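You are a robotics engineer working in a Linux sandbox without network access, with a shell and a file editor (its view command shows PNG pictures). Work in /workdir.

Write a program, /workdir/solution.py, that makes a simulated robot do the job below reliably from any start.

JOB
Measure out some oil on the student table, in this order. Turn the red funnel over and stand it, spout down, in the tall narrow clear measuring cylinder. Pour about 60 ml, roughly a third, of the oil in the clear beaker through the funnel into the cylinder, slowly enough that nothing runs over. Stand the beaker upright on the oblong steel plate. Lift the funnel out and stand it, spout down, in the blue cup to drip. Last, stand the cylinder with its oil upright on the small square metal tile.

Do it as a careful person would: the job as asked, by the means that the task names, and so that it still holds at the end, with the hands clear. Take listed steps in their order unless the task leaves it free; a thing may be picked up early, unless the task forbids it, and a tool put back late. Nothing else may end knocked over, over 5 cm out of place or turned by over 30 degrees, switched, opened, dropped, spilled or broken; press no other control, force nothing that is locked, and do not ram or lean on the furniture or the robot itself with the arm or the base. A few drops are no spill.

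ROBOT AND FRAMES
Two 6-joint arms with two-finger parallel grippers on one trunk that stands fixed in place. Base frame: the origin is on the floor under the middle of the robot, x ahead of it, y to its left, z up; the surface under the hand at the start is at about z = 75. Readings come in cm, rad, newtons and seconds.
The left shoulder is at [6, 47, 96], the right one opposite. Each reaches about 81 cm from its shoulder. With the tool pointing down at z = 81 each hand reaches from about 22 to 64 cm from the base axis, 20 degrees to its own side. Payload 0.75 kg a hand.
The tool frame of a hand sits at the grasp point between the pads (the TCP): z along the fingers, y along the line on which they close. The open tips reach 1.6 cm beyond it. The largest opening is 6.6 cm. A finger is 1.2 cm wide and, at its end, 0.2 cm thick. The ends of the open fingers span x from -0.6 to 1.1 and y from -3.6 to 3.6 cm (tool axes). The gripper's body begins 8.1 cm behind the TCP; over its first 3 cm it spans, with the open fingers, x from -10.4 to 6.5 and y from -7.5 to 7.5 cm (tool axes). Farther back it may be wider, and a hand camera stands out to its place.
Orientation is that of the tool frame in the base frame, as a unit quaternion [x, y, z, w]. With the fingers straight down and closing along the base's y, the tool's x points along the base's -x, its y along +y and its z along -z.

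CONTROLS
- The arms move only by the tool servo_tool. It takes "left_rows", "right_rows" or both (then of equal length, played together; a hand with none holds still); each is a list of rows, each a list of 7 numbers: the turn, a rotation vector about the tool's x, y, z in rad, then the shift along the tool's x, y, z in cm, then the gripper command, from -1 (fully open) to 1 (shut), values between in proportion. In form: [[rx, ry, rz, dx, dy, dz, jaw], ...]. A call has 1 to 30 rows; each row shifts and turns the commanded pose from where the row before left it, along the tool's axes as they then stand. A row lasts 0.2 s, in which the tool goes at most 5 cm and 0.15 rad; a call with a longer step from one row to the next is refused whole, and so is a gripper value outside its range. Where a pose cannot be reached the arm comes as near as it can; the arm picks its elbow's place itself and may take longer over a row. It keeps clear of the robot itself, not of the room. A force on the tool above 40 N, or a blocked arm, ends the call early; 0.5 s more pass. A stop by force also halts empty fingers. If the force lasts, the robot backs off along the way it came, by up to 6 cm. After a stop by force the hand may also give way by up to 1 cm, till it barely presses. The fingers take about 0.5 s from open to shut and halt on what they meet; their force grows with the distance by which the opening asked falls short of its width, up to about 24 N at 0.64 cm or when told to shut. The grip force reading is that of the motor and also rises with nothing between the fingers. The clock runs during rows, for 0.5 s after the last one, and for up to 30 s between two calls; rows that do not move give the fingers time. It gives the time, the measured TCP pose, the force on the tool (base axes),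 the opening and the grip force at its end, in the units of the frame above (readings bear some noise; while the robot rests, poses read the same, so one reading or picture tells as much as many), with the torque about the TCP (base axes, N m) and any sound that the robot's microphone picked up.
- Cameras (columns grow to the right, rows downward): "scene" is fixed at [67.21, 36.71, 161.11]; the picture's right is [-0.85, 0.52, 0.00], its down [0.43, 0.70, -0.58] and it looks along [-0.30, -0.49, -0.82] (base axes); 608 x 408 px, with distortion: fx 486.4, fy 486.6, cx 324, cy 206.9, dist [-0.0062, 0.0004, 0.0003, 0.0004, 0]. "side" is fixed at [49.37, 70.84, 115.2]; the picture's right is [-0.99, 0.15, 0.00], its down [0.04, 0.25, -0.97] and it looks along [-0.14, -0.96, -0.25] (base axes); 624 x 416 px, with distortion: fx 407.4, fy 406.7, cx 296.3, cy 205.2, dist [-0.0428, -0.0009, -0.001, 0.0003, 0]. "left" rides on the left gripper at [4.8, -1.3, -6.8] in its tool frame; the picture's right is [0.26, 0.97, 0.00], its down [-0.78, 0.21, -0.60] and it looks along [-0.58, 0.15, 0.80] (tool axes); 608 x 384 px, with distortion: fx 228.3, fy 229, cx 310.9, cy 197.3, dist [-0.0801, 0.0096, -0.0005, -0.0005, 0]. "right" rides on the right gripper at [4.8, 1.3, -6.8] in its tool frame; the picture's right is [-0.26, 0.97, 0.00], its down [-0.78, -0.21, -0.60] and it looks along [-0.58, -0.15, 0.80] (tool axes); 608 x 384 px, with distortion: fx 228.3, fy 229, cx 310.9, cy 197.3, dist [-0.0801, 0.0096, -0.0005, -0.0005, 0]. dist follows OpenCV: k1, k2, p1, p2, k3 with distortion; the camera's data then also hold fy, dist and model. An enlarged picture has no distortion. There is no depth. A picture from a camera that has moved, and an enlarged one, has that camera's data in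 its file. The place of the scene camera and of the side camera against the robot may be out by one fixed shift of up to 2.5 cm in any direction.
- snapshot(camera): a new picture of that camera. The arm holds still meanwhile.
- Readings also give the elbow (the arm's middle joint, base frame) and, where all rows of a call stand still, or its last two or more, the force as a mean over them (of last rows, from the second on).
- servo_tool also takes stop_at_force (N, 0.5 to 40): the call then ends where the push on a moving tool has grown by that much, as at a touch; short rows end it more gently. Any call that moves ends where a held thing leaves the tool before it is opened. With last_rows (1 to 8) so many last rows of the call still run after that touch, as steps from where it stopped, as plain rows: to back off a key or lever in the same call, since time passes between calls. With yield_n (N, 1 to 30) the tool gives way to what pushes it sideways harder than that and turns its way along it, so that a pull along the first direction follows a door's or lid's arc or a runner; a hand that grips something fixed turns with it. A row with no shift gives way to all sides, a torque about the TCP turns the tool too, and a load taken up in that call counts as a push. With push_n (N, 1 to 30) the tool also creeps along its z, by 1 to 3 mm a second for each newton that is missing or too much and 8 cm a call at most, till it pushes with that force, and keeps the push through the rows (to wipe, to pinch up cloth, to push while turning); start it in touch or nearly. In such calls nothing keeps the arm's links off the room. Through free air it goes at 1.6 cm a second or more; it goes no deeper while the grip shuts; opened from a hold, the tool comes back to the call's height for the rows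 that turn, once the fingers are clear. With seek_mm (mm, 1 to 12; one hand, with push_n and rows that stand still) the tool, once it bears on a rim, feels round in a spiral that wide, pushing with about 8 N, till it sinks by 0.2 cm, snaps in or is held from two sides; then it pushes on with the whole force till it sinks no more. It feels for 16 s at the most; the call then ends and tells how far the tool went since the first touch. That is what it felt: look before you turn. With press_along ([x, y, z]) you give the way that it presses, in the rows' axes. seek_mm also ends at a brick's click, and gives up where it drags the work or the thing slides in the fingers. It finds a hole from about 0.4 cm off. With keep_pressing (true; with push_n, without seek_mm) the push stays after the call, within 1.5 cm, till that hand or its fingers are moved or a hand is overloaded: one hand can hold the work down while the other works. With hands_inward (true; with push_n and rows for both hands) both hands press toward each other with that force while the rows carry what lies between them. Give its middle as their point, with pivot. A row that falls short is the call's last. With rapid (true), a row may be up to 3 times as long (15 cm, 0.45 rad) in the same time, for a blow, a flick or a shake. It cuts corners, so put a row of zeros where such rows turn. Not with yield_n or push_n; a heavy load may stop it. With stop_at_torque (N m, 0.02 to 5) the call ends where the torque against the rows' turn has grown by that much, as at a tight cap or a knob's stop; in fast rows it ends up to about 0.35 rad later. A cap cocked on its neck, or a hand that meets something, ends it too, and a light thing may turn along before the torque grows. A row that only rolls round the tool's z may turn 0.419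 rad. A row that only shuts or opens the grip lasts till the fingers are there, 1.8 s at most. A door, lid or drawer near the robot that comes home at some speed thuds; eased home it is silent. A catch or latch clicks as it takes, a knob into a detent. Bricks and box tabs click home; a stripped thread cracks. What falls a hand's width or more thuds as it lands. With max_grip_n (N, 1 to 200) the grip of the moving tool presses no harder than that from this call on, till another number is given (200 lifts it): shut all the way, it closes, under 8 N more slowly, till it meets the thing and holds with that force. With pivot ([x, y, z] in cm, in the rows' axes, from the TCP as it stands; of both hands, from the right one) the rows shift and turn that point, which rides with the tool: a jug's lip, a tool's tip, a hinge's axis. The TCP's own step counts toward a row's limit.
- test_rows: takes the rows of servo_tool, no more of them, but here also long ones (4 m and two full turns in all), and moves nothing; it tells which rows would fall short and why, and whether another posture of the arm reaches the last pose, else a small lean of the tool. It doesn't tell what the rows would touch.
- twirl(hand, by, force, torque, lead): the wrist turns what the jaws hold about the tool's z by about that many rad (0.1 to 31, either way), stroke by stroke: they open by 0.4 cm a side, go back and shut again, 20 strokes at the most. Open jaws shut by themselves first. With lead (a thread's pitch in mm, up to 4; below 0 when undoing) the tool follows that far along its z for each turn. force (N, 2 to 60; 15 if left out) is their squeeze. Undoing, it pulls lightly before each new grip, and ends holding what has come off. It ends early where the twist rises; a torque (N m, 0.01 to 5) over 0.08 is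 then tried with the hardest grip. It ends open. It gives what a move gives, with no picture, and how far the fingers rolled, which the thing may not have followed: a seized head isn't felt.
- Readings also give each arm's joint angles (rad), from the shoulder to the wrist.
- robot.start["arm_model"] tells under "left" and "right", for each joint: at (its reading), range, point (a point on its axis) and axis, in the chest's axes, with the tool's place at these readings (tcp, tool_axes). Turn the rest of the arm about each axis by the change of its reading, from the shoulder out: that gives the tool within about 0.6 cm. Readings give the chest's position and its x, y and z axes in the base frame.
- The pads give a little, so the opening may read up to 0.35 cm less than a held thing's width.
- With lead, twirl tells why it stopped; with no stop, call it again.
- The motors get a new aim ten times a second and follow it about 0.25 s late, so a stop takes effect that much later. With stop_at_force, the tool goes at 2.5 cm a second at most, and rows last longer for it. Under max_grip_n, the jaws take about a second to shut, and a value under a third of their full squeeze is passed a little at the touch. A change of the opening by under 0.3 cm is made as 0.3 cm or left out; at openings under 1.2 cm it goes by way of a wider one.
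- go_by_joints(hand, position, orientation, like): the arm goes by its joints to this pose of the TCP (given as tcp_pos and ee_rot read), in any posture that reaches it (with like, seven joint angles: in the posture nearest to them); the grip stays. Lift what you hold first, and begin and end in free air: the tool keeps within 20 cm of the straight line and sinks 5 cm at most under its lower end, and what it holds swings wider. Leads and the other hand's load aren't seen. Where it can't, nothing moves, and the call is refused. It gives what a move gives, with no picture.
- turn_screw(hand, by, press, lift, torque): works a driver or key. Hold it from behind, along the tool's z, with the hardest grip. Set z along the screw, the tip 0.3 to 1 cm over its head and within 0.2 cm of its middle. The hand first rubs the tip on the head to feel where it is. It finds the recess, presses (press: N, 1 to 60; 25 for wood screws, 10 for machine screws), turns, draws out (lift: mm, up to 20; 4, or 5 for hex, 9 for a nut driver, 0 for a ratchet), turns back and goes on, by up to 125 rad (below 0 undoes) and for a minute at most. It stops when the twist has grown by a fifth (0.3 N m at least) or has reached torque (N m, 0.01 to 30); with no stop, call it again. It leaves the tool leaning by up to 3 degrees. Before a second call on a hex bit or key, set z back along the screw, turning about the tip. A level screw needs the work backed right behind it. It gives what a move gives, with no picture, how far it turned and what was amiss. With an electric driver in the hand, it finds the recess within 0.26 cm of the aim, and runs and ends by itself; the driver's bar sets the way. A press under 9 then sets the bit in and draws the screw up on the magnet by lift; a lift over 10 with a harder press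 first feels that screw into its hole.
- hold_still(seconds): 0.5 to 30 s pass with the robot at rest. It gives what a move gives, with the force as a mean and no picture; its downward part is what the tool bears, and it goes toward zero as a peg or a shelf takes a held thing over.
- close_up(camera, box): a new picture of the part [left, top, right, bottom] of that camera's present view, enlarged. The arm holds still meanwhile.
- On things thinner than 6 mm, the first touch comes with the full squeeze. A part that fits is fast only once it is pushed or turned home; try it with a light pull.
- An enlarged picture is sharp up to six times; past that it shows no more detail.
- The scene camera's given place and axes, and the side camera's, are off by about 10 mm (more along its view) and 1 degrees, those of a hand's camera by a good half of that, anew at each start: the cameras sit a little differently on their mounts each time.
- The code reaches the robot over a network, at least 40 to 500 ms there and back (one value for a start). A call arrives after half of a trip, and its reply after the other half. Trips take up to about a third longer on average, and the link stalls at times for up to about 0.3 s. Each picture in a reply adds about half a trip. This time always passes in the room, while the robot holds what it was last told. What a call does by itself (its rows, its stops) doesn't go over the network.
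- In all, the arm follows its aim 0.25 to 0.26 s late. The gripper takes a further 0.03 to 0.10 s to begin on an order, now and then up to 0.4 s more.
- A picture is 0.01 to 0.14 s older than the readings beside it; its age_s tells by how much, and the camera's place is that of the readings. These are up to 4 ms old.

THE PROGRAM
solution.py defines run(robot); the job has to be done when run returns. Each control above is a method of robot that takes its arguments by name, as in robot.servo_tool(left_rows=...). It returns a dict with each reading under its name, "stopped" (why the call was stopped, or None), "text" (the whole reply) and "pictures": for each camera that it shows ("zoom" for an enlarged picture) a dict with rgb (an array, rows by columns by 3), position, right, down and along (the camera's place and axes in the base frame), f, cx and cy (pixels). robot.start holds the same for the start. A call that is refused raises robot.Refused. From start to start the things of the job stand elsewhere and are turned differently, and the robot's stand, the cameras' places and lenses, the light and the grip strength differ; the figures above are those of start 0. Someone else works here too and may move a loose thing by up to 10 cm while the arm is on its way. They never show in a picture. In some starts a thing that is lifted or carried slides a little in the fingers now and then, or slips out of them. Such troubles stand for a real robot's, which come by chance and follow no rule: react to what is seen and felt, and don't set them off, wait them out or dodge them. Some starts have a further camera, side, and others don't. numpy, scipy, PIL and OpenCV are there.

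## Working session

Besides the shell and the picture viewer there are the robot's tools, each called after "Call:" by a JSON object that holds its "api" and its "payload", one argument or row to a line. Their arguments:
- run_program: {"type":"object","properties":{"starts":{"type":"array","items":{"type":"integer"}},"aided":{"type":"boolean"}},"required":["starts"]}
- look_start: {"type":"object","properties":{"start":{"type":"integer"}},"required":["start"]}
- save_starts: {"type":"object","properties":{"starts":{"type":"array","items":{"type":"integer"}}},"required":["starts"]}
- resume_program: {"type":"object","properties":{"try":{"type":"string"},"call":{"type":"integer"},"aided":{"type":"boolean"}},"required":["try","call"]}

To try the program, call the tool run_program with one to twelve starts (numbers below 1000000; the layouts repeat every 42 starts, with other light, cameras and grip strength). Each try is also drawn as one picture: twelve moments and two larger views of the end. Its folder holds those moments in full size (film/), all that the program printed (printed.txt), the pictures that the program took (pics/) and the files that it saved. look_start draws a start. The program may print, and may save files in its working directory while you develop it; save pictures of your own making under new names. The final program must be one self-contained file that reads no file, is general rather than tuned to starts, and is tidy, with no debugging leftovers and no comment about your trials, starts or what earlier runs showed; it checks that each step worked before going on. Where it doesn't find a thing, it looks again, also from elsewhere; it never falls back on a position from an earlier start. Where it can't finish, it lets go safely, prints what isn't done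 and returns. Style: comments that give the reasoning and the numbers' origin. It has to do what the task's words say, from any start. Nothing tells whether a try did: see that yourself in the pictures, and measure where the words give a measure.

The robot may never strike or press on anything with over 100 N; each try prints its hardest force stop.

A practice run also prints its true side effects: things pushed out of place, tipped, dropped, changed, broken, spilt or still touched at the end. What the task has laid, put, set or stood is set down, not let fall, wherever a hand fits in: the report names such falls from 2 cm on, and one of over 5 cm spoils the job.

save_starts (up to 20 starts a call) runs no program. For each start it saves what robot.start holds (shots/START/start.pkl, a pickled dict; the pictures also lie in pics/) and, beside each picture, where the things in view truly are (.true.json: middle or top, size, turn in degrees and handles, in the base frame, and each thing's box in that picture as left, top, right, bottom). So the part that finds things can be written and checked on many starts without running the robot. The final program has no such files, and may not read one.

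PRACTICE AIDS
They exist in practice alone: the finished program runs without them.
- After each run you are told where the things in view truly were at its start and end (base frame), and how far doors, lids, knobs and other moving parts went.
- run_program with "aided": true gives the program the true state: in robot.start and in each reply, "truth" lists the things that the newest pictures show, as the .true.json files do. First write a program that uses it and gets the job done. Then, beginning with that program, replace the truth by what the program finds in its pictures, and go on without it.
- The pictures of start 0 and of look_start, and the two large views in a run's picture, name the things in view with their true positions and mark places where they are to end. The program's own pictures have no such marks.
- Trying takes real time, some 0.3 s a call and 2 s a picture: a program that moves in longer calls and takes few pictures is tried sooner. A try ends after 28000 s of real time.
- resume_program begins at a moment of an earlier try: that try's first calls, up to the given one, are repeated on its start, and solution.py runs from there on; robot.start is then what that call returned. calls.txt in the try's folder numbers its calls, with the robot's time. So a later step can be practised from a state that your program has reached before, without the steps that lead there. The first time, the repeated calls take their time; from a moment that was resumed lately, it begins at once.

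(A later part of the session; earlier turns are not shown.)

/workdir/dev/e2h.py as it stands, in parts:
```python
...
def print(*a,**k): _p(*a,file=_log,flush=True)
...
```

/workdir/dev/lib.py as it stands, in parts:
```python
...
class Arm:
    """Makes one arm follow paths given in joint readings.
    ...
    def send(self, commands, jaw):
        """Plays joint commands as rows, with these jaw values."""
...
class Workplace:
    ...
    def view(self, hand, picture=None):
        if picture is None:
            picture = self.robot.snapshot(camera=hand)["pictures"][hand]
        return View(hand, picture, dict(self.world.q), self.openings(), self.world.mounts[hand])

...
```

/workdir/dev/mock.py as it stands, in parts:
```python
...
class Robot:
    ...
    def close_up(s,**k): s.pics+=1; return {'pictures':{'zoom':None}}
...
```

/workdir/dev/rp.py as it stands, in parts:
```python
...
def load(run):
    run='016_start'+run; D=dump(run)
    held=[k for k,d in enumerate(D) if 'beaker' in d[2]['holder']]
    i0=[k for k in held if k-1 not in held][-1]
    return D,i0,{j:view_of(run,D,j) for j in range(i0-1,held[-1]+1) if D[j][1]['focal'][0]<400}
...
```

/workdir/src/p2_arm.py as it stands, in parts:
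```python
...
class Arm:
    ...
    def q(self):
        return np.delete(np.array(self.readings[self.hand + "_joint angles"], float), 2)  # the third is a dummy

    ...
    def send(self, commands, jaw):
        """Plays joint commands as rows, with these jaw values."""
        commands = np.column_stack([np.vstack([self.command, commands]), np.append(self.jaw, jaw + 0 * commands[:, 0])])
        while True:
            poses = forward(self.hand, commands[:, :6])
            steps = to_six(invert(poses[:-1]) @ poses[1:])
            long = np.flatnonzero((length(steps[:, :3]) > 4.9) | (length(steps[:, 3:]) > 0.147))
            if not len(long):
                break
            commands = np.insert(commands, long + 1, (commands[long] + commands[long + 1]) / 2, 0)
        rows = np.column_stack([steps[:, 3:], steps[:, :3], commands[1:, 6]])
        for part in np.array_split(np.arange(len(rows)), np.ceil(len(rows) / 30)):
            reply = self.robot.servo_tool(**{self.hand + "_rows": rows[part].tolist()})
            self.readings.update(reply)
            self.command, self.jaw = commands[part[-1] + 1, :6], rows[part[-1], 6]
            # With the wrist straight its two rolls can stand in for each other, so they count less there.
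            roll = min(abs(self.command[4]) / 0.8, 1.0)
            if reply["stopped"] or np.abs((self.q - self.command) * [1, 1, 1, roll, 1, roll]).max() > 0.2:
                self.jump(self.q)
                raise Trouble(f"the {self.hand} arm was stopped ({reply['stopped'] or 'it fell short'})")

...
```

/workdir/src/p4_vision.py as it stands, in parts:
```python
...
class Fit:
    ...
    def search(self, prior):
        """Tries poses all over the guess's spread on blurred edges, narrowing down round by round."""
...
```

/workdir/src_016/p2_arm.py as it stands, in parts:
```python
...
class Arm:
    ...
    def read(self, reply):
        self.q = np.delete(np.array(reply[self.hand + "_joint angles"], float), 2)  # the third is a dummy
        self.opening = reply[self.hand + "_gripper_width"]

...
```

View /workdir/runs/026_start502/film.png

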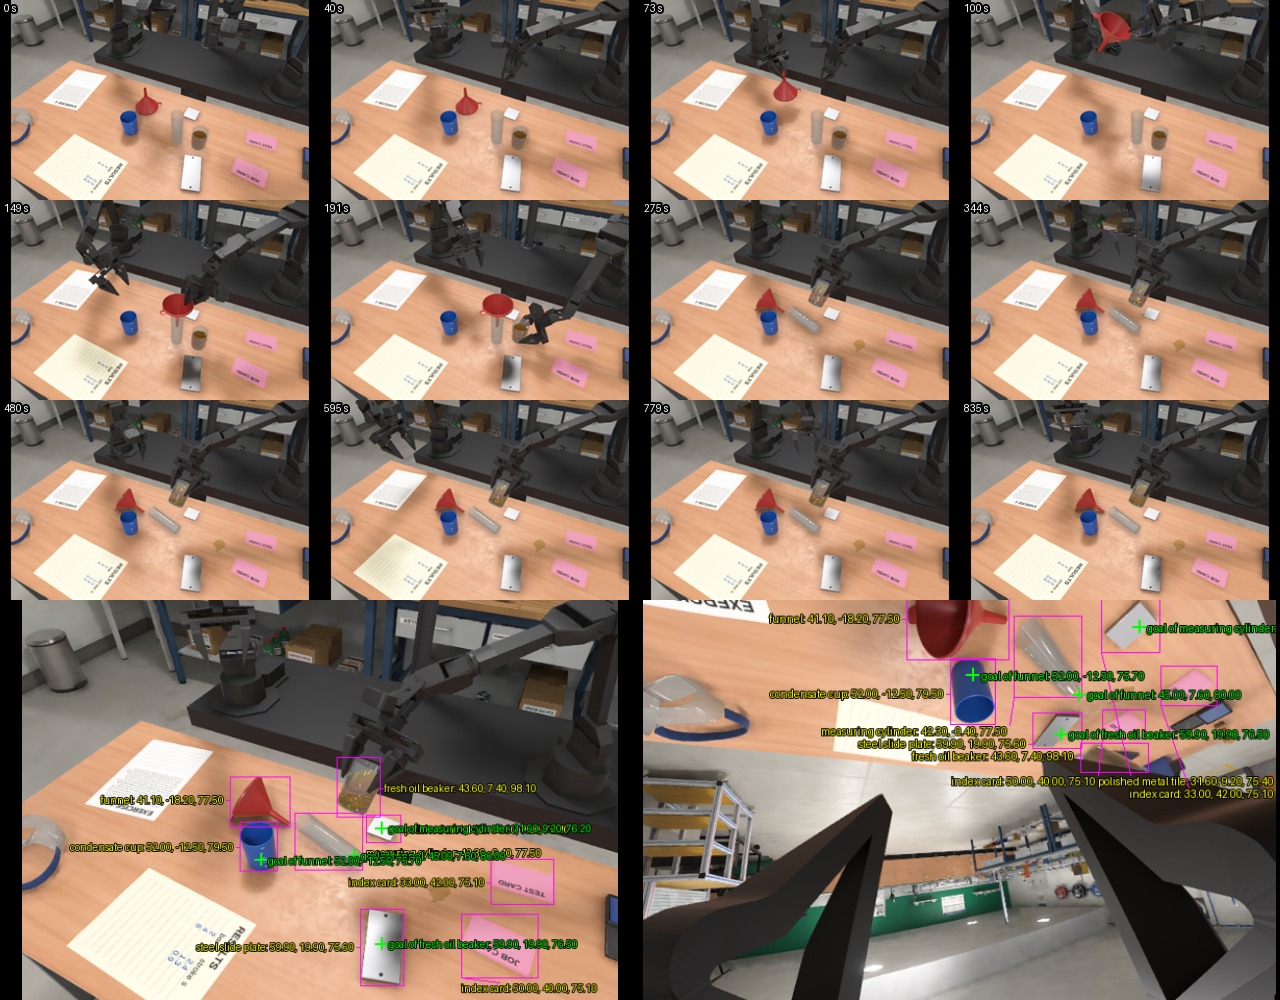

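```bash
cd /workdir/runs/026_start502; ls; ls pics | wc -l; ls pics | head -120 | tr '\n' ' '; sed -n 50,135p calls.txt | tr '\n' ';' | sed 's/servo_tool/s/g; s/snapshot/P/g'
```

```text
calls.txt
film
film.png
pics
printed.txt
solution.py
426
000_left.json 000_left.png 000_right.json 000_right.png 000_scene.json 000_scene.png 000_side.json 000_side.png 002_left.json 002_left.png 005_left.json 005_left.png 007_left.json 007_left.png 010_right.json 010_right.png 013_right.json 013_right.png 015_right.json 015_right.png 020_left.json 020_left.png 021_right.json 021_right.png 024_right.json 024_right.png 027_right.json 027_right.png 033_right.json 033_right.png 041_right.json 041_right.png 042_left.json 042_left.png 048_right.json 048_right.png 049_left.json 049_left.png 053_left.json 053_left.png 055_left.json 055_left.png 061_left.json 061_left.png 069_left.json 069_left.png 070_right.json 070_right.png 074_left.json 074_left.png 075_right.json 075_right.png 078_left.json 078_left.png 079_right.json 079_right.png 088_left.json 088_left.png 089_right.json 089_right.png 094_right.json 094_right.png 100_left.json 100_left.png 101_right.json 101_right.png 104_left.json 104_left.png 108_left.json 108_left.png 114_left.json 114_left.png 115_left.json 115_left.png 120_left.json 120_left.png 121_right.json 121_right.png 126_left.json 126_left.png 127_right.json 127_right.png 129_left.json 129_left.png 130_right.json 130_right.png 132_left.json 132_left.png 133_right.json 133_right.png 136_right.json 136_right.png 138_right.json 138_right.png 140_right.json 140_right.png 144_right.json 144_right.png 147_left.json 147_left.png 148_right.json 148_right.png 150_right.json 150_right.png 152_right.json 152_right.png 154_right.json 154_right.png 158_right.json 158_right.png 160_left.json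 160_left.png 161_right.json 161_right.png 163_right.json 163_right.png 166_right.json 166_right.png 168_right.json 168_right.png 50 110.6 s s;51 114.8 s s;52 117.2 s s;53 117.3 s P;54 117.4 s P;55 123.2 s s;56 128.6 s s;57 128.7 s P;58 128.8 s P;59 133.2 s s;60 133.3 s P;61 133.4 s P;62 134.8 s s;63 135.8 s s;64 136.8 s s;65 140.8 s s;66 141.8 s s;67 142.8 s s;68 143.8 s s;69 143.8 s P;70 144.0 s P;71 146.6 s s;72 148.6 s s;73 153.5 s s;74 153.6 s P;75 156.0 s s;76 160.0 s s;77 161.6 s s;78 165.1 s s;79 165.2 s P;80 165.4 s P;81 170.6 s s;82 170.7 s P;83 173.0 s s;84 174.0 s s;85 174.9 s s;86 175.1 s P;87 177.1 s s;88 178.1 s s;89 179.1 s s;90 180.3 s s;91 180.4 s P;92 180.7 s P;93 184.5 s s;94 186.7 s s;95 190.9 s s;96 191.0 s P;97 191.2 s P;98 195.6 s s;99 200.0 s s;100 203.8 s s;101 203.9 s P;102 204.1 s P;103 208.5 s s;104 208.6 s P;105 208.7 s P;106 211.2 s s;107 211.3 s P;108 211.5 s P;109 218.8 s s;110 218.9 s P;111 224.6 s s;112 224.7 s P;113 227.9 s s;114 228.0 s P;115 231.9 s s;116 235.7 s s;117 235.8 s P;118 245.0 s s;119 245.1 s P;120 245.2 s P;121 247.7 s s;122 247.8 s P;123 253.4 s s;124 253.5 s P;125 256.6 s s;126 256.7 s P;127 260.6 s s;128 264.4 s s;129 264.4 s P;130 266.9 s s;131 267.0 s P;132 267.2 s P;133 269.5 s s;134 269.6 s P;135 275.3 s s;
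```

```bash
cd /workdir/runs/026_start502; sed -n 86,104p calls.txt | tr '\n' ';'; echo; python3 - <<'E'
import cv2,numpy as np,json,glob
fs=['114_left','115_left','120_left','121_right','126_left','127_right']
ims=[]
for f in fs:
    im=cv2.imread(f'pics/{f}.png'); j=json.load(open(f'pics/{f}.json')); print(f,np.round(j['position'],1),np.round(j['along'],2),{k:v for k,v in j.items() if k in('time','age_s')})
    cv2.putText(im,f,(5,20),0,0.7,(0,255,255),2); ims.append(im)
cv2.imwrite('/workdir/dev/s1.png',np.vstack([np.hstack(ims[i:i+2]) for i in (0,2,4)]))
E
```

```text
86 175.1 s snapshot;87 177.1 s servo_tool;88 178.1 s servo_tool;89 179.1 s servo_tool;90 180.3 s servo_tool;91 180.4 s snapshot;92 180.7 s snapshot;93 184.5 s servo_tool;94 186.7 s servo_tool;95 190.9 s servo_tool;96 191.0 s snapshot;97 191.2 s snapshot;98 195.6 s servo_tool;99 200.0 s servo_tool;100 203.8 s servo_tool;101 203.9 s snapshot;102 204.1 s snapshot;103 208.5 s servo_tool;104 208.6 s snapshot;
114_left [40.2 26.3 77.4] [ 0.57 -0.82  0.03] {'age_s': 0.111}
115_left [40.2 26.3 77.4] [ 0.57 -0.82  0.03] {'age_s': 0.112}
120_left [41.2 24.2 81.8] [ 0.57 -0.82  0.02] {'age_s': 0.096}
121_right [ 27.4 -16.2 100.6] [ 0.61  0.73 -0.3 ] {'age_s': 0.12}
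126_left [ 44.   20.8 102.4] [ 1.   -0.08  0.  ] {'age_s': 0.119}
127_right [ 39.8 -21.9  99. ] [ 0.4   0.89 -0.21] {'age_s': 0.1}
```

View /workdir/dev/s1.png

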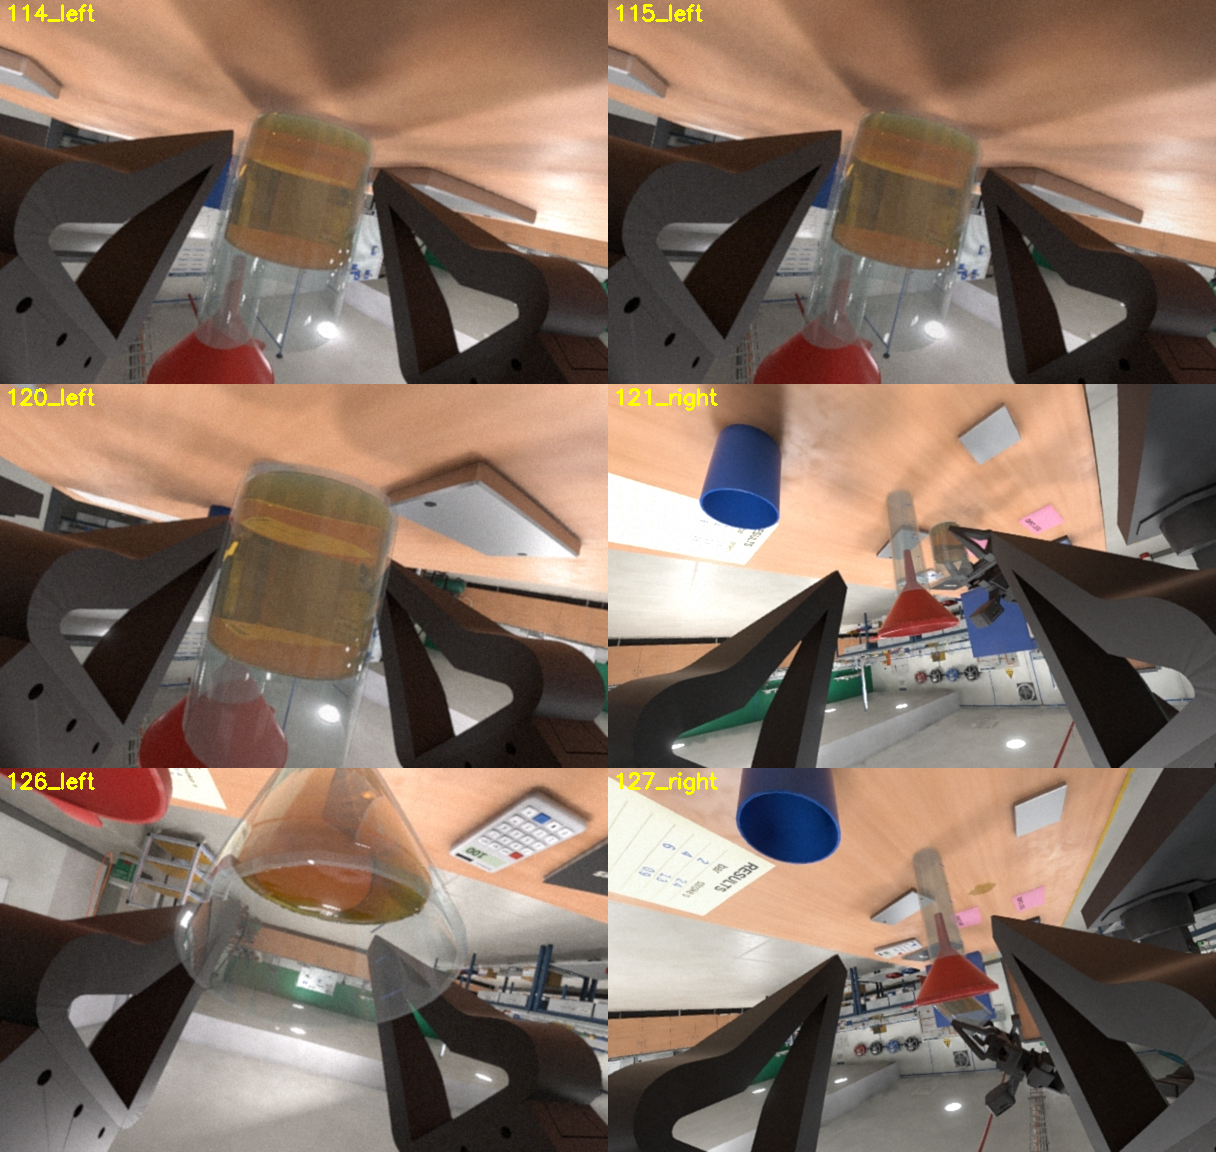

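```bash
cd /workdir; cp solution.py dev/sol_026.py; cat > solution.py <<'E'
def run(robot):
    s=robot.start
    print({k:v for k,v in s.items() if k.startswith('left_') or k in('time','stopped')})
    print(s.get('text','')[-300:])
    r=robot.snapshot(camera='scene')
    for t in r.get('truth',[]):
        if t['name'] in('fresh oil beaker','funnel','measuring cylinder'): print({k:v for k,v in t.items() if k!='box'})
    robot.close_up(camera='scene',box=[250,100,500,300])
E
```

```text
(no output)
```

Call:
{"api": "resume_program", "payload": {
  "try": "026_start502",
  "call": 100,
  "aided": true
}}

```text
start 502: the program ran to its end; ended at 204 s after 2 calls; force stops 0; side effects: spilled 4 ml or g; sample new is still touched; something was spilt; picture: runs/027_start502/film.png
truly, at the start (base frame, cm): funnel middle [35.6, -12.4, 81.2], turned 134.0 degrees; measuring cylinder middle [48.5, 8.6, 83.5], turned -74.0 degrees; fresh oil beaker middle [46.6, 17.9, 79.5], turned 102.0 degrees; steel slide plate middle [59.9, 19.9, 75.6], turned 16.0 degrees; condensate cup middle [52.0, -12.5, 79.5], turned 142.0 degrees; polished metal tile middle [31.6, 9.2, 75.4], turned -92.0 degrees; index card middle [33.0, 42.0, 75.1], turned -86.0 degrees
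truly, at the end (base frame, cm): funnel middle [49.4, 8.1, 91.3], turned -27.0 degrees; measuring cylinder middle [48.5, 8.6, 83.5], turned -74.0 degrees; fresh oil beaker middle [51.6, 20.3, 99.1], turned 143.0 degrees; steel slide plate middle [59.9, 19.9, 75.6], turned 16.0 degrees; condensate cup middle [52.0, -12.5, 79.5], turned 142.0 degrees; polished metal tile middle [31.6, 9.2, 75.4], turned -92.0 degrees; index card middle [50.0, 40.0, 75.1], turned -96.0 degrees; index card middle [33.0, 42.0, 75.1], turned -86.0 degrees; results sheet middle [76.0, -20.0, 75.0], its own corners [[64.7, -34.3, 75.1], [85.7, -35.4, 75.1], [87.3, -5.7, 75.1], [66.3, -4.6, 75.0]], 100% lying open; calculator middle [75.0, 43.8, 76.0], turned -100.0 degrees
{'stopped': None, 'time': 203.8, 'left_tcp_pos': [52.31, 20.07, 102.25], 'left_ee_rot': [0.11, 0.883, -0.041, 0.454], 'left_wrist_force': [2.6, 1.6, -10.5], 'left_moment': [-0.3, -0.06, -0.2], 'left_gripper_width': 6.02, 'left_gripper_force': 28.2, 'left_joint angles': [0.656, 0.154, 0.0, 1.784, -0.885, 0.464, 1.066], 'left_elbow': [14.28, 40.59, 124.71]}
width: 6.6
right_gripper_force: 0.1
right_joint angles: [0.529, 0.197, 0.0, 1.799, 0.78, 0.744, -1.248]
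right_elbow: [16.09, -41.1, 124.28]
left joints allow a turn about the tool's z of: [4.014, -1.92]
chest position: [0.0, 0.0, 96.01]
chest axes: [[1.0, 0.0, 0.0], [0.0, 1.0, 0.0], [0.0, 0.0, 1.0]]
{'name': 'funnel', 'centre': [49.4, 8.1, 91.3], 'size': [13.5, 11.5, 12.5], 'yaw': -27.0, 'tilt': 180, 'foot_top_z': [85.0, 97.6]}
{'name': 'measuring cylinder', 'centre': [48.5, 8.6, 83.5], 'size': [5.2, 5.1, 17.0], 'yaw': -74.0, 'tilt': 0, 'foot_top_z': [75.0, 92.0]}
{'name': 'fresh oil beaker', 'centre': [51.6, 20.3, 99.1], 'size': [6.8, 6.6, 9.0], 'yaw': 143.0, 'tilt': 35, 'foot_top_z': [93.0, 105.2]}
```

Call:
{"api": "resume_program", "payload": {
  "try": "026_start502",
  "call": 99,
  "aided": true
}}

```text
start 502: the program ran to its end; ended at 200 s after 2 calls; force stops 0; side effects: spilled 4 ml or g; sample new is still touched; something was spilt; picture: runs/028_start502/film.png
truly, at the start (base frame, cm): funnel middle [35.6, -12.4, 81.2], turned 134.0 degrees; measuring cylinder middle [48.5, 8.6, 83.5], turned -74.0 degrees; fresh oil beaker middle [46.6, 17.9, 79.5], turned 102.0 degrees; steel slide plate middle [59.9, 19.9, 75.6], turned 16.0 degrees; condensate cup middle [52.0, -12.5, 79.5], turned 142.0 degrees; polished metal tile middle [31.6, 9.2, 75.4], turned -92.0 degrees; index card middle [33.0, 42.0, 75.1], turned -86.0 degrees
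truly, at the end (base frame, cm): funnel middle [49.4, 8.1, 91.3], turned -27.0 degrees; measuring cylinder middle [48.5, 8.6, 83.5], turned -74.0 degrees; fresh oil beaker middle [52.7, 23.8, 89.6], turned 127.0 degrees; steel slide plate middle [59.9, 19.9, 75.6], turned 16.0 degrees; condensate cup middle [52.0, -12.5, 79.5], turned 142.0 degrees; polished metal tile middle [31.6, 9.2, 75.4], turned -92.0 degrees; index card middle [50.0, 40.0, 75.1], turned -96.0 degrees; index card middle [33.0, 42.0, 75.1], turned -86.0 degrees; calculator middle [75.0, 43.8, 76.0], turned -100.0 degrees; results sheet middle [76.0, -20.0, 75.0], its own corners [[64.7, -34.3, 75.1], [85.7, -35.4, 75.1], [87.3, -5.7, 75.1], [66.3, -4.6, 75.0]], 100% lying open
{'stopped': None, 'time': 200.0, 'left_tcp_pos': [53.46, 23.13, 92.6], 'left_ee_rot': [0.243, 0.864, -0.087, 0.432], 'left_wrist_force': [4.9, 3.1, -5.9], 'left_moment': [-0.18, -0.16, -0.27], 'left_gripper_width': 6.02, 'left_gripper_force': 28.2, 'left_joint angles': [0.463, 0.269, 0.0, 1.967, -0.956, -0.012, 0.873], 'left_elbow': [18.28, 40.89, 123.31]}
dth: 6.6
right_gripper_force: 0.1
right_joint angles: [0.529, 0.195, 0.0, 1.801, 0.778, 0.744, -1.248]
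right_elbow: [16.09, -41.1, 124.28]
left joints allow a turn about the tool's z of: [5.934, -3.491]
chest position: [0.0, 0.0, 96.01]
chest axes: [[1.0, 0.0, 0.0], [0.0, 1.0, 0.0], [0.0, 0.0, 1.0]]
{'name': 'funnel', 'centre': [49.4, 8.1, 91.3], 'size': [13.5, 11.5, 12.5], 'yaw': -27.0, 'tilt': 180, 'foot_top_z': [85.0, 97.6]}
{'name': 'measuring cylinder', 'centre': [48.5, 8.6, 83.5], 'size': [5.2, 5.1, 17.0], 'yaw': -74.0, 'tilt': 0, 'foot_top_z': [75.0, 92.0]}
{'name': 'fresh oil beaker', 'centre': [52.7, 23.8, 89.6], 'size': [6.8, 6.6, 9.0], 'yaw': 127.0, 'tilt': 34, 'foot_top_z': [83.5, 95.7]}
```

Call:
{"api": "resume_program", "payload": {
  "try": "026_start502",
  "call": 98,
  "aided": true
}}

```text
start 502: the program ran to its end; ended at 196 s after 2 calls; force stops 0; side effects: sample new is still touched; picture: runs/029_start502/film.png
truly, at the start (base frame, cm): funnel middle [35.6, -12.4, 81.2], turned 134.0 degrees; measuring cylinder middle [48.5, 8.6, 83.5], turned -74.0 degrees; fresh oil beaker middle [46.6, 17.9, 79.5], turned 102.0 degrees; steel slide plate middle [59.9, 19.9, 75.6], turned 16.0 degrees; condensate cup middle [52.0, -12.5, 79.5], turned 142.0 degrees; polished metal tile middle [31.6, 9.2, 75.4], turned -92.0 degrees; index card middle [33.0, 42.0, 75.1], turned -86.0 degrees
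truly, at the end (base frame, cm): funnel middle [49.4, 8.1, 91.3], turned -27.0 degrees; measuring cylinder middle [48.5, 8.6, 83.5], turned -74.0 degrees; fresh oil beaker middle [46.2, 17.7, 83.8], turned 99.0 degrees; steel slide plate middle [59.9, 19.9, 75.6], turned 16.0 degrees; condensate cup middle [52.0, -12.5, 79.5], turned 142.0 degrees; polished metal tile middle [31.6, 9.2, 75.4], turned -92.0 degrees; index card middle [50.0, 40.0, 75.1], turned -96.0 degrees; index card middle [33.0, 42.0, 75.1], turned -86.0 degrees; calculator middle [75.0, 43.8, 76.0], turned -100.0 degrees; results sheet middle [76.0, -20.0, 75.0], its own corners [[64.7, -34.3, 75.1], [85.7, -35.4, 75.1], [87.3, -5.7, 75.1], [66.3, -4.6, 75.0]], 100% lying open
{'stopped': None, 'time': 195.6, 'left_tcp_pos': [45.9, 17.34, 81.75], 'left_ee_rot': [0.481, 0.746, -0.217, 0.406], 'left_wrist_force': [9.7, -3.7, -12.6], 'left_moment': [-0.3, -0.05, -0.03], 'left_gripper_width': 6.26, 'left_gripper_force': 28.2, 'left_joint angles': [0.449, 0.522, 0.0, 2.082, -1.035, -0.579, 0.485], 'left_elbow': [24.08, 38.29, 119.01]}
dth: 6.6
right_gripper_force: 0.1
right_joint angles: [0.532, 0.194, 0.0, 1.803, 0.777, 0.74, -1.246]
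right_elbow: [15.99, -41.1, 124.28]
right joints allow a turn about the tool's z of: [4.189, -1.745]
chest position: [0.0, 0.0, 96.01]
chest axes: [[1.0, 0.0, 0.0], [0.0, 1.0, 0.0], [0.0, 0.0, 1.0]]
{'name': 'funnel', 'centre': [49.4, 8.1, 91.3], 'size': [13.5, 11.5, 12.5], 'yaw': -27.0, 'tilt': 180, 'foot_top_z': [85.0, 97.6]}
{'name': 'measuring cylinder', 'centre': [48.5, 8.6, 83.5], 'size': [5.2, 5.1, 17.0], 'yaw': -74.0, 'tilt': 0, 'foot_top_z': [75.0, 92.0]}
{'name': 'fresh oil beaker', 'centre': [46.2, 17.7, 83.8], 'size': [6.8, 6.6, 9.0], 'yaw': 99.0, 'tilt': 0, 'foot_top_z': [79.2, 88.3]}
```

```bash
cd /workdir; cat dev/lib.py > solution.py; cat >> solution.py <<'E'

def run(robot):
    np.set_printoptions(precision=2,suppress=True,linewidth=200)
    rd=dict(robot.start); a=Arm(robot,'left',rd); a.jaw=1.0
    q0=a.q; q1=np.array([0.463,0.269,1.967,-0.956,-0.012,0.873])
    n=16
    for k in range(1,n+1):
        try: a.send((q0+(q1-q0)*k/n)[None],1.0)
        except Trouble as t: print(t); break
        r=robot.snapshot(camera='scene'); t=[t for t in r['truth'] if t['name']=='fresh oil beaker'][0]
        print(k,rd['time'],rd['left_tcp_pos'],rd['left_gripper_width'],rd['left_gripper_force'],np.subtract(t['centre'],rd['left_tcp_pos']),t['tilt'],t['foot_top_z'])
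E
```

```text
(no output)
```

Call:
{"api": "resume_program", "payload": {
  "try": "026_start502",
  "call": 98,
  "aided": true
}}

```text
start 502: the program ran to its end; ended at 211 s after 32 calls; force stops 0; side effects: sample new is still touched; picture: runs/030_start502/film.png
truly, at the start (base frame, cm): funnel middle [35.6, -12.4, 81.2], turned 134.0 degrees; measuring cylinder middle [48.5, 8.6, 83.5], turned -74.0 degrees; fresh oil beaker middle [46.6, 17.9, 79.5], turned 102.0 degrees; steel slide plate middle [59.9, 19.9, 75.6], turned 16.0 degrees; condensate cup middle [52.0, -12.5, 79.5], turned 142.0 degrees; polished metal tile middle [31.6, 9.2, 75.4], turned -92.0 degrees; index card middle [33.0, 42.0, 75.1], turned -86.0 degrees
truly, at the end (base frame, cm): funnel middle [49.4, 8.1, 91.3], turned -27.0 degrees; measuring cylinder middle [48.5, 8.6, 83.5], turned -74.0 degrees; fresh oil beaker middle [52.7, 23.8, 89.3], turned 126.0 degrees; steel slide plate middle [59.9, 19.9, 75.6], turned 16.0 degrees; condensate cup middle [52.0, -12.5, 79.5], turned 142.0 degrees; polished metal tile middle [31.6, 9.2, 75.4], turned -92.0 degrees; index card middle [50.0, 40.0, 75.1], turned -96.0 degrees; index card middle [33.0, 42.0, 75.1], turned -86.0 degrees; calculator middle [75.0, 43.8, 76.0], turned -100.0 degrees; results sheet middle [76.0, -20.0, 75.0], its own corners [[64.7, -34.3, 75.1], [85.7, -35.4, 75.1], [87.3, -5.7, 75.1], [66.3, -4.6, 75.0]], 100% lying open; notebook middle [70.0, 62.0, 75.6], turned -78.0 degrees
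1 196.4 [46.05, 17.78, 81.75] 6.26 27.6 [0.35 0.32 1.95] 2 [79.1, 88.4]
2 197.6 [46.77, 18.04, 82.51] 6.43 27.6 [ 0.23  0.46 -2.11] 24 [74.5, 86.3]
3 198.6 [47.21, 18.4, 82.77] 6.43 28.1 [ 0.09  0.5  -2.17] 23 [74.8, 86.5]
4 199.5 [47.82, 18.63, 83.41] 6.43 27.8 [ 0.08  0.47 -2.21] 23 [75.4, 87.1]
5 200.4 [48.39, 18.89, 84.03] 6.43 27.7 [ 0.11  0.51 -2.23] 23 [76.0, 87.7]
6 201.3 [49.0, 19.19, 84.71] 6.43 28.4 [ 0.    0.51 -2.21] 22 [76.7, 88.3]
7 202.4 [49.59, 19.64, 85.31] 6.43 28.5 [ 0.01  0.56 -2.21] 22 [77.3, 88.9]
8 203.3 [50.03, 20.05, 86.0] 6.43 28.3 [-0.03  0.55 -2.3 ] 21 [78.0, 89.5]
9 204.2 [50.41, 20.37, 86.68] 6.43 28.0 [-0.01  0.53 -2.28] 21 [78.6, 90.2]
10 205.3 [50.92, 20.77, 87.38] 6.43 28.2 [-0.12  0.53 -2.28] 21 [79.3, 90.9]
11 206.2 [51.27, 21.09, 88.06] 6.43 27.8 [-0.07  0.51 -2.26] 21 [80.0, 91.5]
12 207.2 [51.79, 21.59, 88.96] 6.43 27.8 [-0.09  0.51 -2.36] 21 [80.9, 92.4]
13 208.1 [52.03, 22.09, 89.51] 6.43 27.7 [-0.13  0.51 -2.31] 21 [81.4, 92.9]
14 209.1 [52.42, 22.47, 90.31] 6.43 28.2 [-0.12  0.43 -2.41] 21 [82.2, 93.7]
15 210.1 [52.7, 22.89, 91.1] 6.43 27.4 [-0.2   0.41 -2.4 ] 21 [82.9, 94.4]
16 211.0 [52.94, 23.35, 91.76] 6.43 28.1 [-0.24  0.45 -2.46] 21 [83.5, 95.0]
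```

```bash
cd /workdir; cp dev/sol_026.py solution.py; for r in runs/*_start371 runs/*_start404 runs/*_start268; do echo == $r; grep -n -m1 -B7 -A7 "TROUBLE\|STOPPED" $r/log.txt | cut -c1-170; done; grep -n "err  bea\|err  cyl\|err  fun.*tilt" runs/*_start268/log.txt | cut -c1-120 | tail -22
```

```text
== runs/023_start371
54-   gauge 5.65
55-   v31 l  til!* 16/38 til!* 15/38 bea* 45/57
56-  [83] shut left 6.29 miss 0.39
57-   v32 l  til* 40/40 bea* 37/51
58-   v33 r  cup* 52/52 fun* 22/23 pla* 38/40 til* 23/23 cyl* 29/43 bea* 49/55
59-   err  bea [ 0.46  0.32 -0.13] tilt 1/1 z79.1
60-  [87] go r [ 1.1  -0.19  2.25 -0.55  0.36  0.68] tcp [ 29. -14.  98.] miss 0.53
61:   STOPPED 88 stopped in row 7 (left hand): the held thing left the tool; the commanded pose is now the measured one
62-   err  fun [ 0.46 -0.08  0.13] cyl [ 0.45 -0.08  0.04] bea [2.02 0.55 4.09] tilt 1/0 z75.0 pla [ 0.71 -0.12 -0.02] cup [ 0.95 -0.18 -0.02] til [ 0.41 -0.    0.06]
63-[89] TROUBLE the left arm was stopped (stopped in row 7 (left hand): the held thing left the tool; the commanded pose is now the measured one) ['next_step', 'pour', 'g
64-[89 t203] recover
65-[94 t214] look_around
66-  [95] go l [ 0.49  0.48  1.15  0.3   1.71 -2.14] tcp [43. 20. 99.] miss 0.07
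67-  [97] go l [-0.14 -0.35  2.17  0.52  1.46 -1.82] tcp [ 30.  41. 102.] miss 0.15
68-  [99] go r [ 1.04  0.31  1.43  0.17  1.09 -0.65] tcp [30. -3. 99.] miss 0.60
== runs/024_start404
5-  [13] go l [ 0.93  0.02  1.86  0.18  0.82 -0.53] tcp [30. 11. 99.] miss 0.28
6-cwd /workdir/runs/024_start404
7-  [15] go r [ 0.64 -0.03  2.25 -0.32 -0.05  0.02] tcp [ 42. -21.  97.] miss 0.24
8-   INJECT ghost ['funnel'] 7.1
9-   v8 l  cup* 52/52 fun!* 0/74 fun!* 3/74 til* 16/16 cyl* 41/43 bea* 17/22
10-   v9 r  cup* 52/52 pla* 35/35 cyl* 42/49 bea* 57/66
11-   err  fun [ 2.58 -7.15  0.03] cyl [ 0.28 -0.36  0.  ] bea [ 0.47 -0.36 -0.  ] pla [ 0.63 -0.24 -0.  ] cup [ 0.45 -0.46 -0.01] til [ 0.08 -0.38  0.05]
12:[17] TROUBLE the funnel is not seen in its place ['next_step', 'set_up', 'funnel_into', 'pick', 'pick', 'go_near', 'go_near', 'confirm', 'confirm']
13-[17 t49] recover
14-   err  fun [ 2.58 -7.15  0.03] cyl [ 0.28 -0.36  0.  ] bea [ 0.47 -0.36 -0.  ] pla [ 0.63 -0.24 -0.  ] cup [ 0.45 -0.46 -0.01] til [ 0.08 -0.38  0.05]
15-[19] TROUBLE the right arm cannot go straight there ['draw_back', 'glide', 'line', 'along']
16-[20 t57] look_around
17-   locate funnel [33.58 -7.18 74.99]
18-   err  fun [ 0.14 -0.49  0.02] cyl [ 0.24 -0.37  0.  ] bea [ 0.43 -0.37 -0.  ] pla [ 0.64 -0.28 -0.  ] cup [ 0.4  -0.47 -0.  ] til [ 0.07 -0.37  0.05]
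19-[22 t57] pick funnel
== runs/016_start268
131-  [210] go r [ 0.57  0.76  0.55 -0.04  1.13 -1.84] tcp [ 64. -12. 106.] miss 0.66
132-   v72 l  cup* 52/52 fun* 65/68
133-   err  fun [ 1.01 -0.26  0.13] tilt 11/169 z93.9
134-  [212] go r [ 0.41  0.98  0.4  -0.15  1.17 -1.93] tcp [ 71. -23.  97.] miss 0.54
135-   v73 r  cup* 37/42 fun* 39/44
136-   v74 l  cup* 52/52 fun* 61/64
137-   err  fun [ 0.92 -0.22  0.12] tilt 1/179 z85.2
138:   STOPPED 215 stopped in row 15 (right hand): the force on the tool passed its limit at 40 N (the readings are from after the stop); the commanded pose is now the me
139-   err  fun [1.02 0.28 1.62] tilt 1/178 z83.6 cyl [0.82 0.13 0.11] bea [ 1.   -0.06 -0.01] pla [ 1.09 -0.09 -0.01] cup [ 0.96 -0.28  0.  ] til [ 0.79 -0.06  0.04]
140-[216] TROUBLE the right arm was stopped (stopped in row 15 (right hand): the force on the tool passed its limit at 40 N (the readings are from after the stop); the co
141-[216 t508] recover
142-   v75 r  cup* 36/37 fun* 38/42
143-   v76 l  cup* 50/50 fun* 58/63
144-   err  fun [ 0.9  -0.23  0.16] tilt 1/178 z83.6
145-[219 t510] set_down funnel cup
== runs/017_start268
== runs/023_start268
runs/023_start268/log.txt:47:   err  fun [ 0.48 -0.4   0.2 ] tilt 4/176 z106.4
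runs/023_start268/log.txt:50:   err  fun [ 0.6  -0.14  0.14] tilt 5/176 z106.5
runs/023_start268/log.txt:52:   err  fun [ 0.61 -0.1   0.18] tilt 5/176 z106.5
runs/023_start268/log.txt:54:   err  fun [ 0.61 -0.07  0.26] tilt 5/176 z106.4
runs/023_start268/log.txt:58:   err  fun [ 0.57 -0.1   0.17] tilt 3/177 z106.1
runs/023_start268/log.txt:62:   err  fun [ 0.61 -0.12  0.16] tilt 3/177 z106.0
runs/023_start268/log.txt:66:   err  fun [ 0.64 -0.1   0.26] tilt 1/179 z94.1
runs/023_start268/log.txt:69:   err  fun [ 0.75 -0.08  0.12] tilt 0/180 z86.1
runs/023_start268/log.txt:85:   err  bea [ 0.91 -0.16 -0.03] tilt 7/8 z74.9
runs/023_start268/log.txt:89:   err  bea [ 0.84 -0.3  -0.06] tilt 8/8 z90.6
runs/023_start268/log.txt:93:   err  bea [ 1.03 -0.58  0.26] tilt 5/3 z99.0
runs/023_start268/log.txt:108:   err  bea [ 0.93 -0.78  0.02] tilt 4/7 z92.4
runs/023_start268/log.txt:112:   err  bea [ 1.09 -0.28 -0.06] tilt 5/8 z80.3
runs/023_start268/log.txt:115:   err  bea [ 0.93 -0.48 -0.05] tilt 1/3 z77.7
runs/023_start268/log.txt:131:   err  fun [ 0.58 -0.64  0.13] tilt 2/178 z94.4
runs/023_start268/log.txt:136:   err  fun [ 0.54 -0.55  0.15] tilt 2/177 z90.8
runs/023_start268/log.txt:140:   err  fun [ 0.57 -0.78  0.11] tilt 2/177 z84.4
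runs/023_start268/log.txt:143:   err  fun [ 0.6  -0.79 -0.05] tilt 1/179 z76.9
runs/023_start268/log.txt:157:   err  cyl [ 0.6  -0.39 -0.06] tilt 1/0 z79.0
runs/023_start268/log.txt:161:   err  cyl [ 0.55 -0.49  0.05] tilt 1/0 z79.1
runs/023_start268/log.txt:165:   err  cyl [ 0.5  -0.44  0.05] tilt 0/1 z80.2
runs/023_start268/log.txt:168:   err  cyl [ 0.39 -0.46  0.06] tilt 0/1 z77.4grep: runs/017_start268/log.txt: No such file or directory
```

```bash
cd /workdir; python3 - <<'E'
import re,glob,collections
C=collections.Counter(); bad=[]
for f in sorted(glob.glob('runs/025_*/log.txt')):
    L=open(f).read().split('\n')
    for i,l in enumerate(L):
        m=re.match(r'   err  (\w{3}) \[[^\]]*\] tilt (\d+)/(\d+) z[\d.]+$',l)
        if not m: continue
        n=m.group(1); vs=[]; j=i-1
        while re.match(r'   v\d+ [lr] ',L[j]): vs.append(L[j]); j-=1
        vs=vs[:2]
        if len(vs)<2: continue
        qs=[re.search(n+r'(!?)\*? (\d+)/(\d+)',v) for v in vs]
        ok=[q is not None and q.group(1)=='' for q in qs]
        C[n,sum(ok)]+=1
        if sum(ok)<2 and n!='fun': bad.append((f[10:18],i,n,[(v.split()[1],q and q.group(0)) for v,q in zip(vs,qs)],m.group(2),m.group(3)))
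print(sorted(C.items()))
for b in bad: print(b)
E
```

```text
[(('bea', 0), 2), (('bea', 1), 21), (('bea', 2), 58), (('cyl', 1), 39), (('cyl', 2), 22), (('fun', 1), 17), (('fun', 2), 92)]
('tart410/', 225, 'cyl', [('r', 'cyl 45/54'), ('l', 'cyl! 17/30')], '1', '1')
('tart410/', 229, 'cyl', [('r', 'cyl 68/72'), ('l', 'cyl! 15/28')], '0', '1')
('tart410/', 232, 'cyl', [('r', 'cyl 67/72'), ('l', 'cyl! 14/28')], '0', '1')
('tart411/', 79, 'bea', [('r', 'bea! 17/53'), ('l', 'bea 29/42')], '3', '2')
('tart411/', 95, 'bea', [('r', 'bea! 7/26'), ('l', 'bea 37/49')], '3', '2')
('tart411/', 186, 'cyl', [('r', 'cyl 69/73'), ('l', 'cyl! 13/29')], '0', '0')
('tart411/', 195, 'cyl', [('r', 'cyl 64/73'), ('l', 'cyl! 12/29')], '0', '0')
('tart411/', 200, 'cyl', [('r', 'cyl 69/73'), ('l', 'cyl! 12/29')], '1', '0')
('tart411/', 204, 'cyl', [('r', 'cyl 72/72'), ('l', 'cyl! 14/29')], '0', '1')
('tart411/', 207, 'cyl', [('r', 'cyl 69/73'), ('l', 'cyl! 13/29')], '1', '1')
('tart412/', 80, 'bea', [('r', 'bea! 14/37'), ('l', 'bea 36/50')], '9', '9')
('tart412/', 84, 'bea', [('r', 'bea! 20/58'), ('l', 'bea* 38/50')], '2', '0')
('tart412/', 97, 'bea', [('r', 'bea! 29/55'), ('l', 'bea 32/48')], '0', '2')
('tart412/', 101, 'bea', [('r', 'bea! 25/53'), ('l', 'bea 35/48')], '1', '2')
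('tart412/', 117, 'bea', [('r', 'bea! 4/28'), ('l', 'bea! 21/46')], '7', '8')
('tart412/', 140, 'bea', [('r', 'bea 28/34'), ('l', 'bea! 24/46')], '0', '5')
('tart412/', 204, 'cyl', [('l', 'cyl 71/75'), ('r', 'cyl! 14/31')], '0', '1')
('tart412/', 209, 'cyl', [('r', 'cyl! 11/31'), ('l', 'cyl 53/67')], '0', '0')
('tart412/', 213, 'cyl', [('l', 'cyl 68/74'), ('r', 'cyl! 15/30')], '0', '0')
('tart412/', 216, 'cyl', [('l', 'cyl 69/74'), ('r', 'cyl! 14/28')], '0', '0')
('tart412/', 236, 'cyl', [('r', 'cyl 68/73'), ('l', 'cyl! 16/29')], '0', '1')
('tart413/', 71, 'bea', [('r', 'bea! 30/58'), ('l', 'bea* 31/48')], '2', '1')
('tart413/', 178, 'cyl', [('r', 'cyl* 46/54'), ('l', 'cyl! 13/18')], '2', '0')
('tart413/', 218, 'cyl', [('l', 'cyl 61/72'), ('r', 'cyl! 17/30')], '1', '0')
('tart415/', 85, 'bea', [('r', 'bea! 22/53'), ('l', 'bea 31/45')], '1', '2')
('tart415/', 182, 'cyl', [('r', 'cyl* 66/73'), ('l', 'cyl! 11/26')], '1', '0')
('tart415/', 188, 'cyl', [('r', 'cyl 66/73'), ('l', 'cyl! 11/23')], '1', '1')
('tart415/', 193, 'cyl', [('r', 'cyl 53/74'), ('l', 'cyl! 10/22')], '1', '1')
('tart415/', 197, 'cyl', [('r', 'cyl 56/74'), ('l', 'cyl! 10/25')], '0', '1')
('tart415/', 200, 'cyl', [('r', 'cyl 58/74'), ('l', 'cyl! 11/25')], '0', '1')
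('tart415/', 222, 'cyl', [('l', 'cyl 61/74'), ('r', 'cyl! 15/28')], '1', '1')
('tart416/', 97, 'bea', [('r', 'bea! 20/48'), ('l', 'bea 35/50')], '2', '3')
('tart416/', 101, 'bea', [('r', 'bea! 20/53'), ('l', 'bea 40/50')], '0', '1')
('tart416/', 204, 'cyl', [('r', 'cyl 65/74'), ('l', 'cyl! 16/28')], '0', '0')
('tart417/', 98, 'bea', [('r', None), ('l', 'bea 31/52')], '1', '0')
('tart417/', 104, 'bea', [('r', 'bea! 19/45'), ('l', 'bea 31/52')], '2', '2')
('tart417/', 119, 'bea', [('r', None), ('l', 'bea 34/54')], '2', '2')
('tart417/', 125, 'bea', [('r', 'bea! 24/48'), ('l', 'bea 37/54')], '2', '2')
('tart417/', 129, 'bea', [('r', 'bea 30/51'), ('l', 'bea! 28/54')], '1', '0')
('tart417/', 199, 'cyl', [('r', 'cyl 66/73'), ('l', 'cyl! 14/28')], '1', '1')
('tart417/', 206, 'cyl', [('r', 'cyl* 46/55'), ('l', 'cyl! 10/19')], '4', '4')
('tart417/', 212, 'cyl', [('r', 'cyl 50/56'), ('l', 'cyl! 10/19')], '3', '4')
('tart417/', 217, 'cyl', [('r', 'cyl 66/67'), ('l', 'cyl! 13/23')], '4', '4')
('tart417/', 221, 'cyl', [('r', 'cyl 64/69'), ('l', 'cyl! 9/21')], '1', '1')
('tart417/', 224, 'cyl', [('r', 'cyl 66/69'), ('l', 'cyl! 8/21')], '0', '0')
('tart417/', 245, 'cyl', [('l', 'cyl 68/70'), ('r', 'cyl! 14/26')], '0', '1')
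('tart418/', 68, 'bea', [('r', 'bea! 11/16'), ('l', 'bea! 27/56')], '9', '9')
('tart418/', 72, 'bea', [('r', 'bea! 16/52'), ('l', 'bea 42/56')], '0', '1')
('tart418/', 90, 'bea', [('r', 'bea! 26/49'), ('l', 'bea 36/52')], '5', '5')
('tart418/', 94, 'bea', [('r', 'bea 33/52'), ('l', 'bea! 28/52')], '1', '2')
('tart418/', 146, 'cyl', [('r', 'cyl 72/74'), ('l', 'cyl! 14/32')], '1', '0')
('tart418/', 155, 'cyl', [('r', 'cyl 73/74'), ('l', 'cyl! 10/31')], '1', '0')
('tart418/', 158, 'cyl', [('r', 'cyl 69/73'), ('l', 'cyl! 12/31')], '1', '0')
('tart418/', 180, 'cyl', [('l', 'cyl 63/71'), ('r', 'cyl! 14/28')], '1', '0')
('tart419/', 86, 'bea', [('r', 'bea 46/59'), ('l', 'bea! 29/54')], '0', '1')
('tart419/', 106, 'bea', [('r', 'bea! 16/35'), ('l', 'bea 37/53')], '0', '2')
('tart419/', 159, 'cyl', [('l', 'cyl 50/70'), ('r', 'cyl! 14/31')], '0', '1')
('tart419/', 166, 'cyl', [('r', 'cyl! 10/31'), ('l', 'cyl 42/47')], '1', '1')
('tart419/', 175, 'cyl', [('l', 'cyl 42/46'), ('r', 'cyl!* 15/27')], '1', '1')
('tart419/', 180, 'cyl', [('r', 'cyl! 17/30'), ('l', 'cyl 50/54')], '1', '1')
('tart419/', 184, 'cyl', [('l', 'cyl 57/74'), ('r', 'cyl! 14/31')], '1', '0')
('tart419/', 187, 'cyl', [('l', 'cyl 66/74'), ('r', 'cyl! 11/28')], '0', '1')
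```

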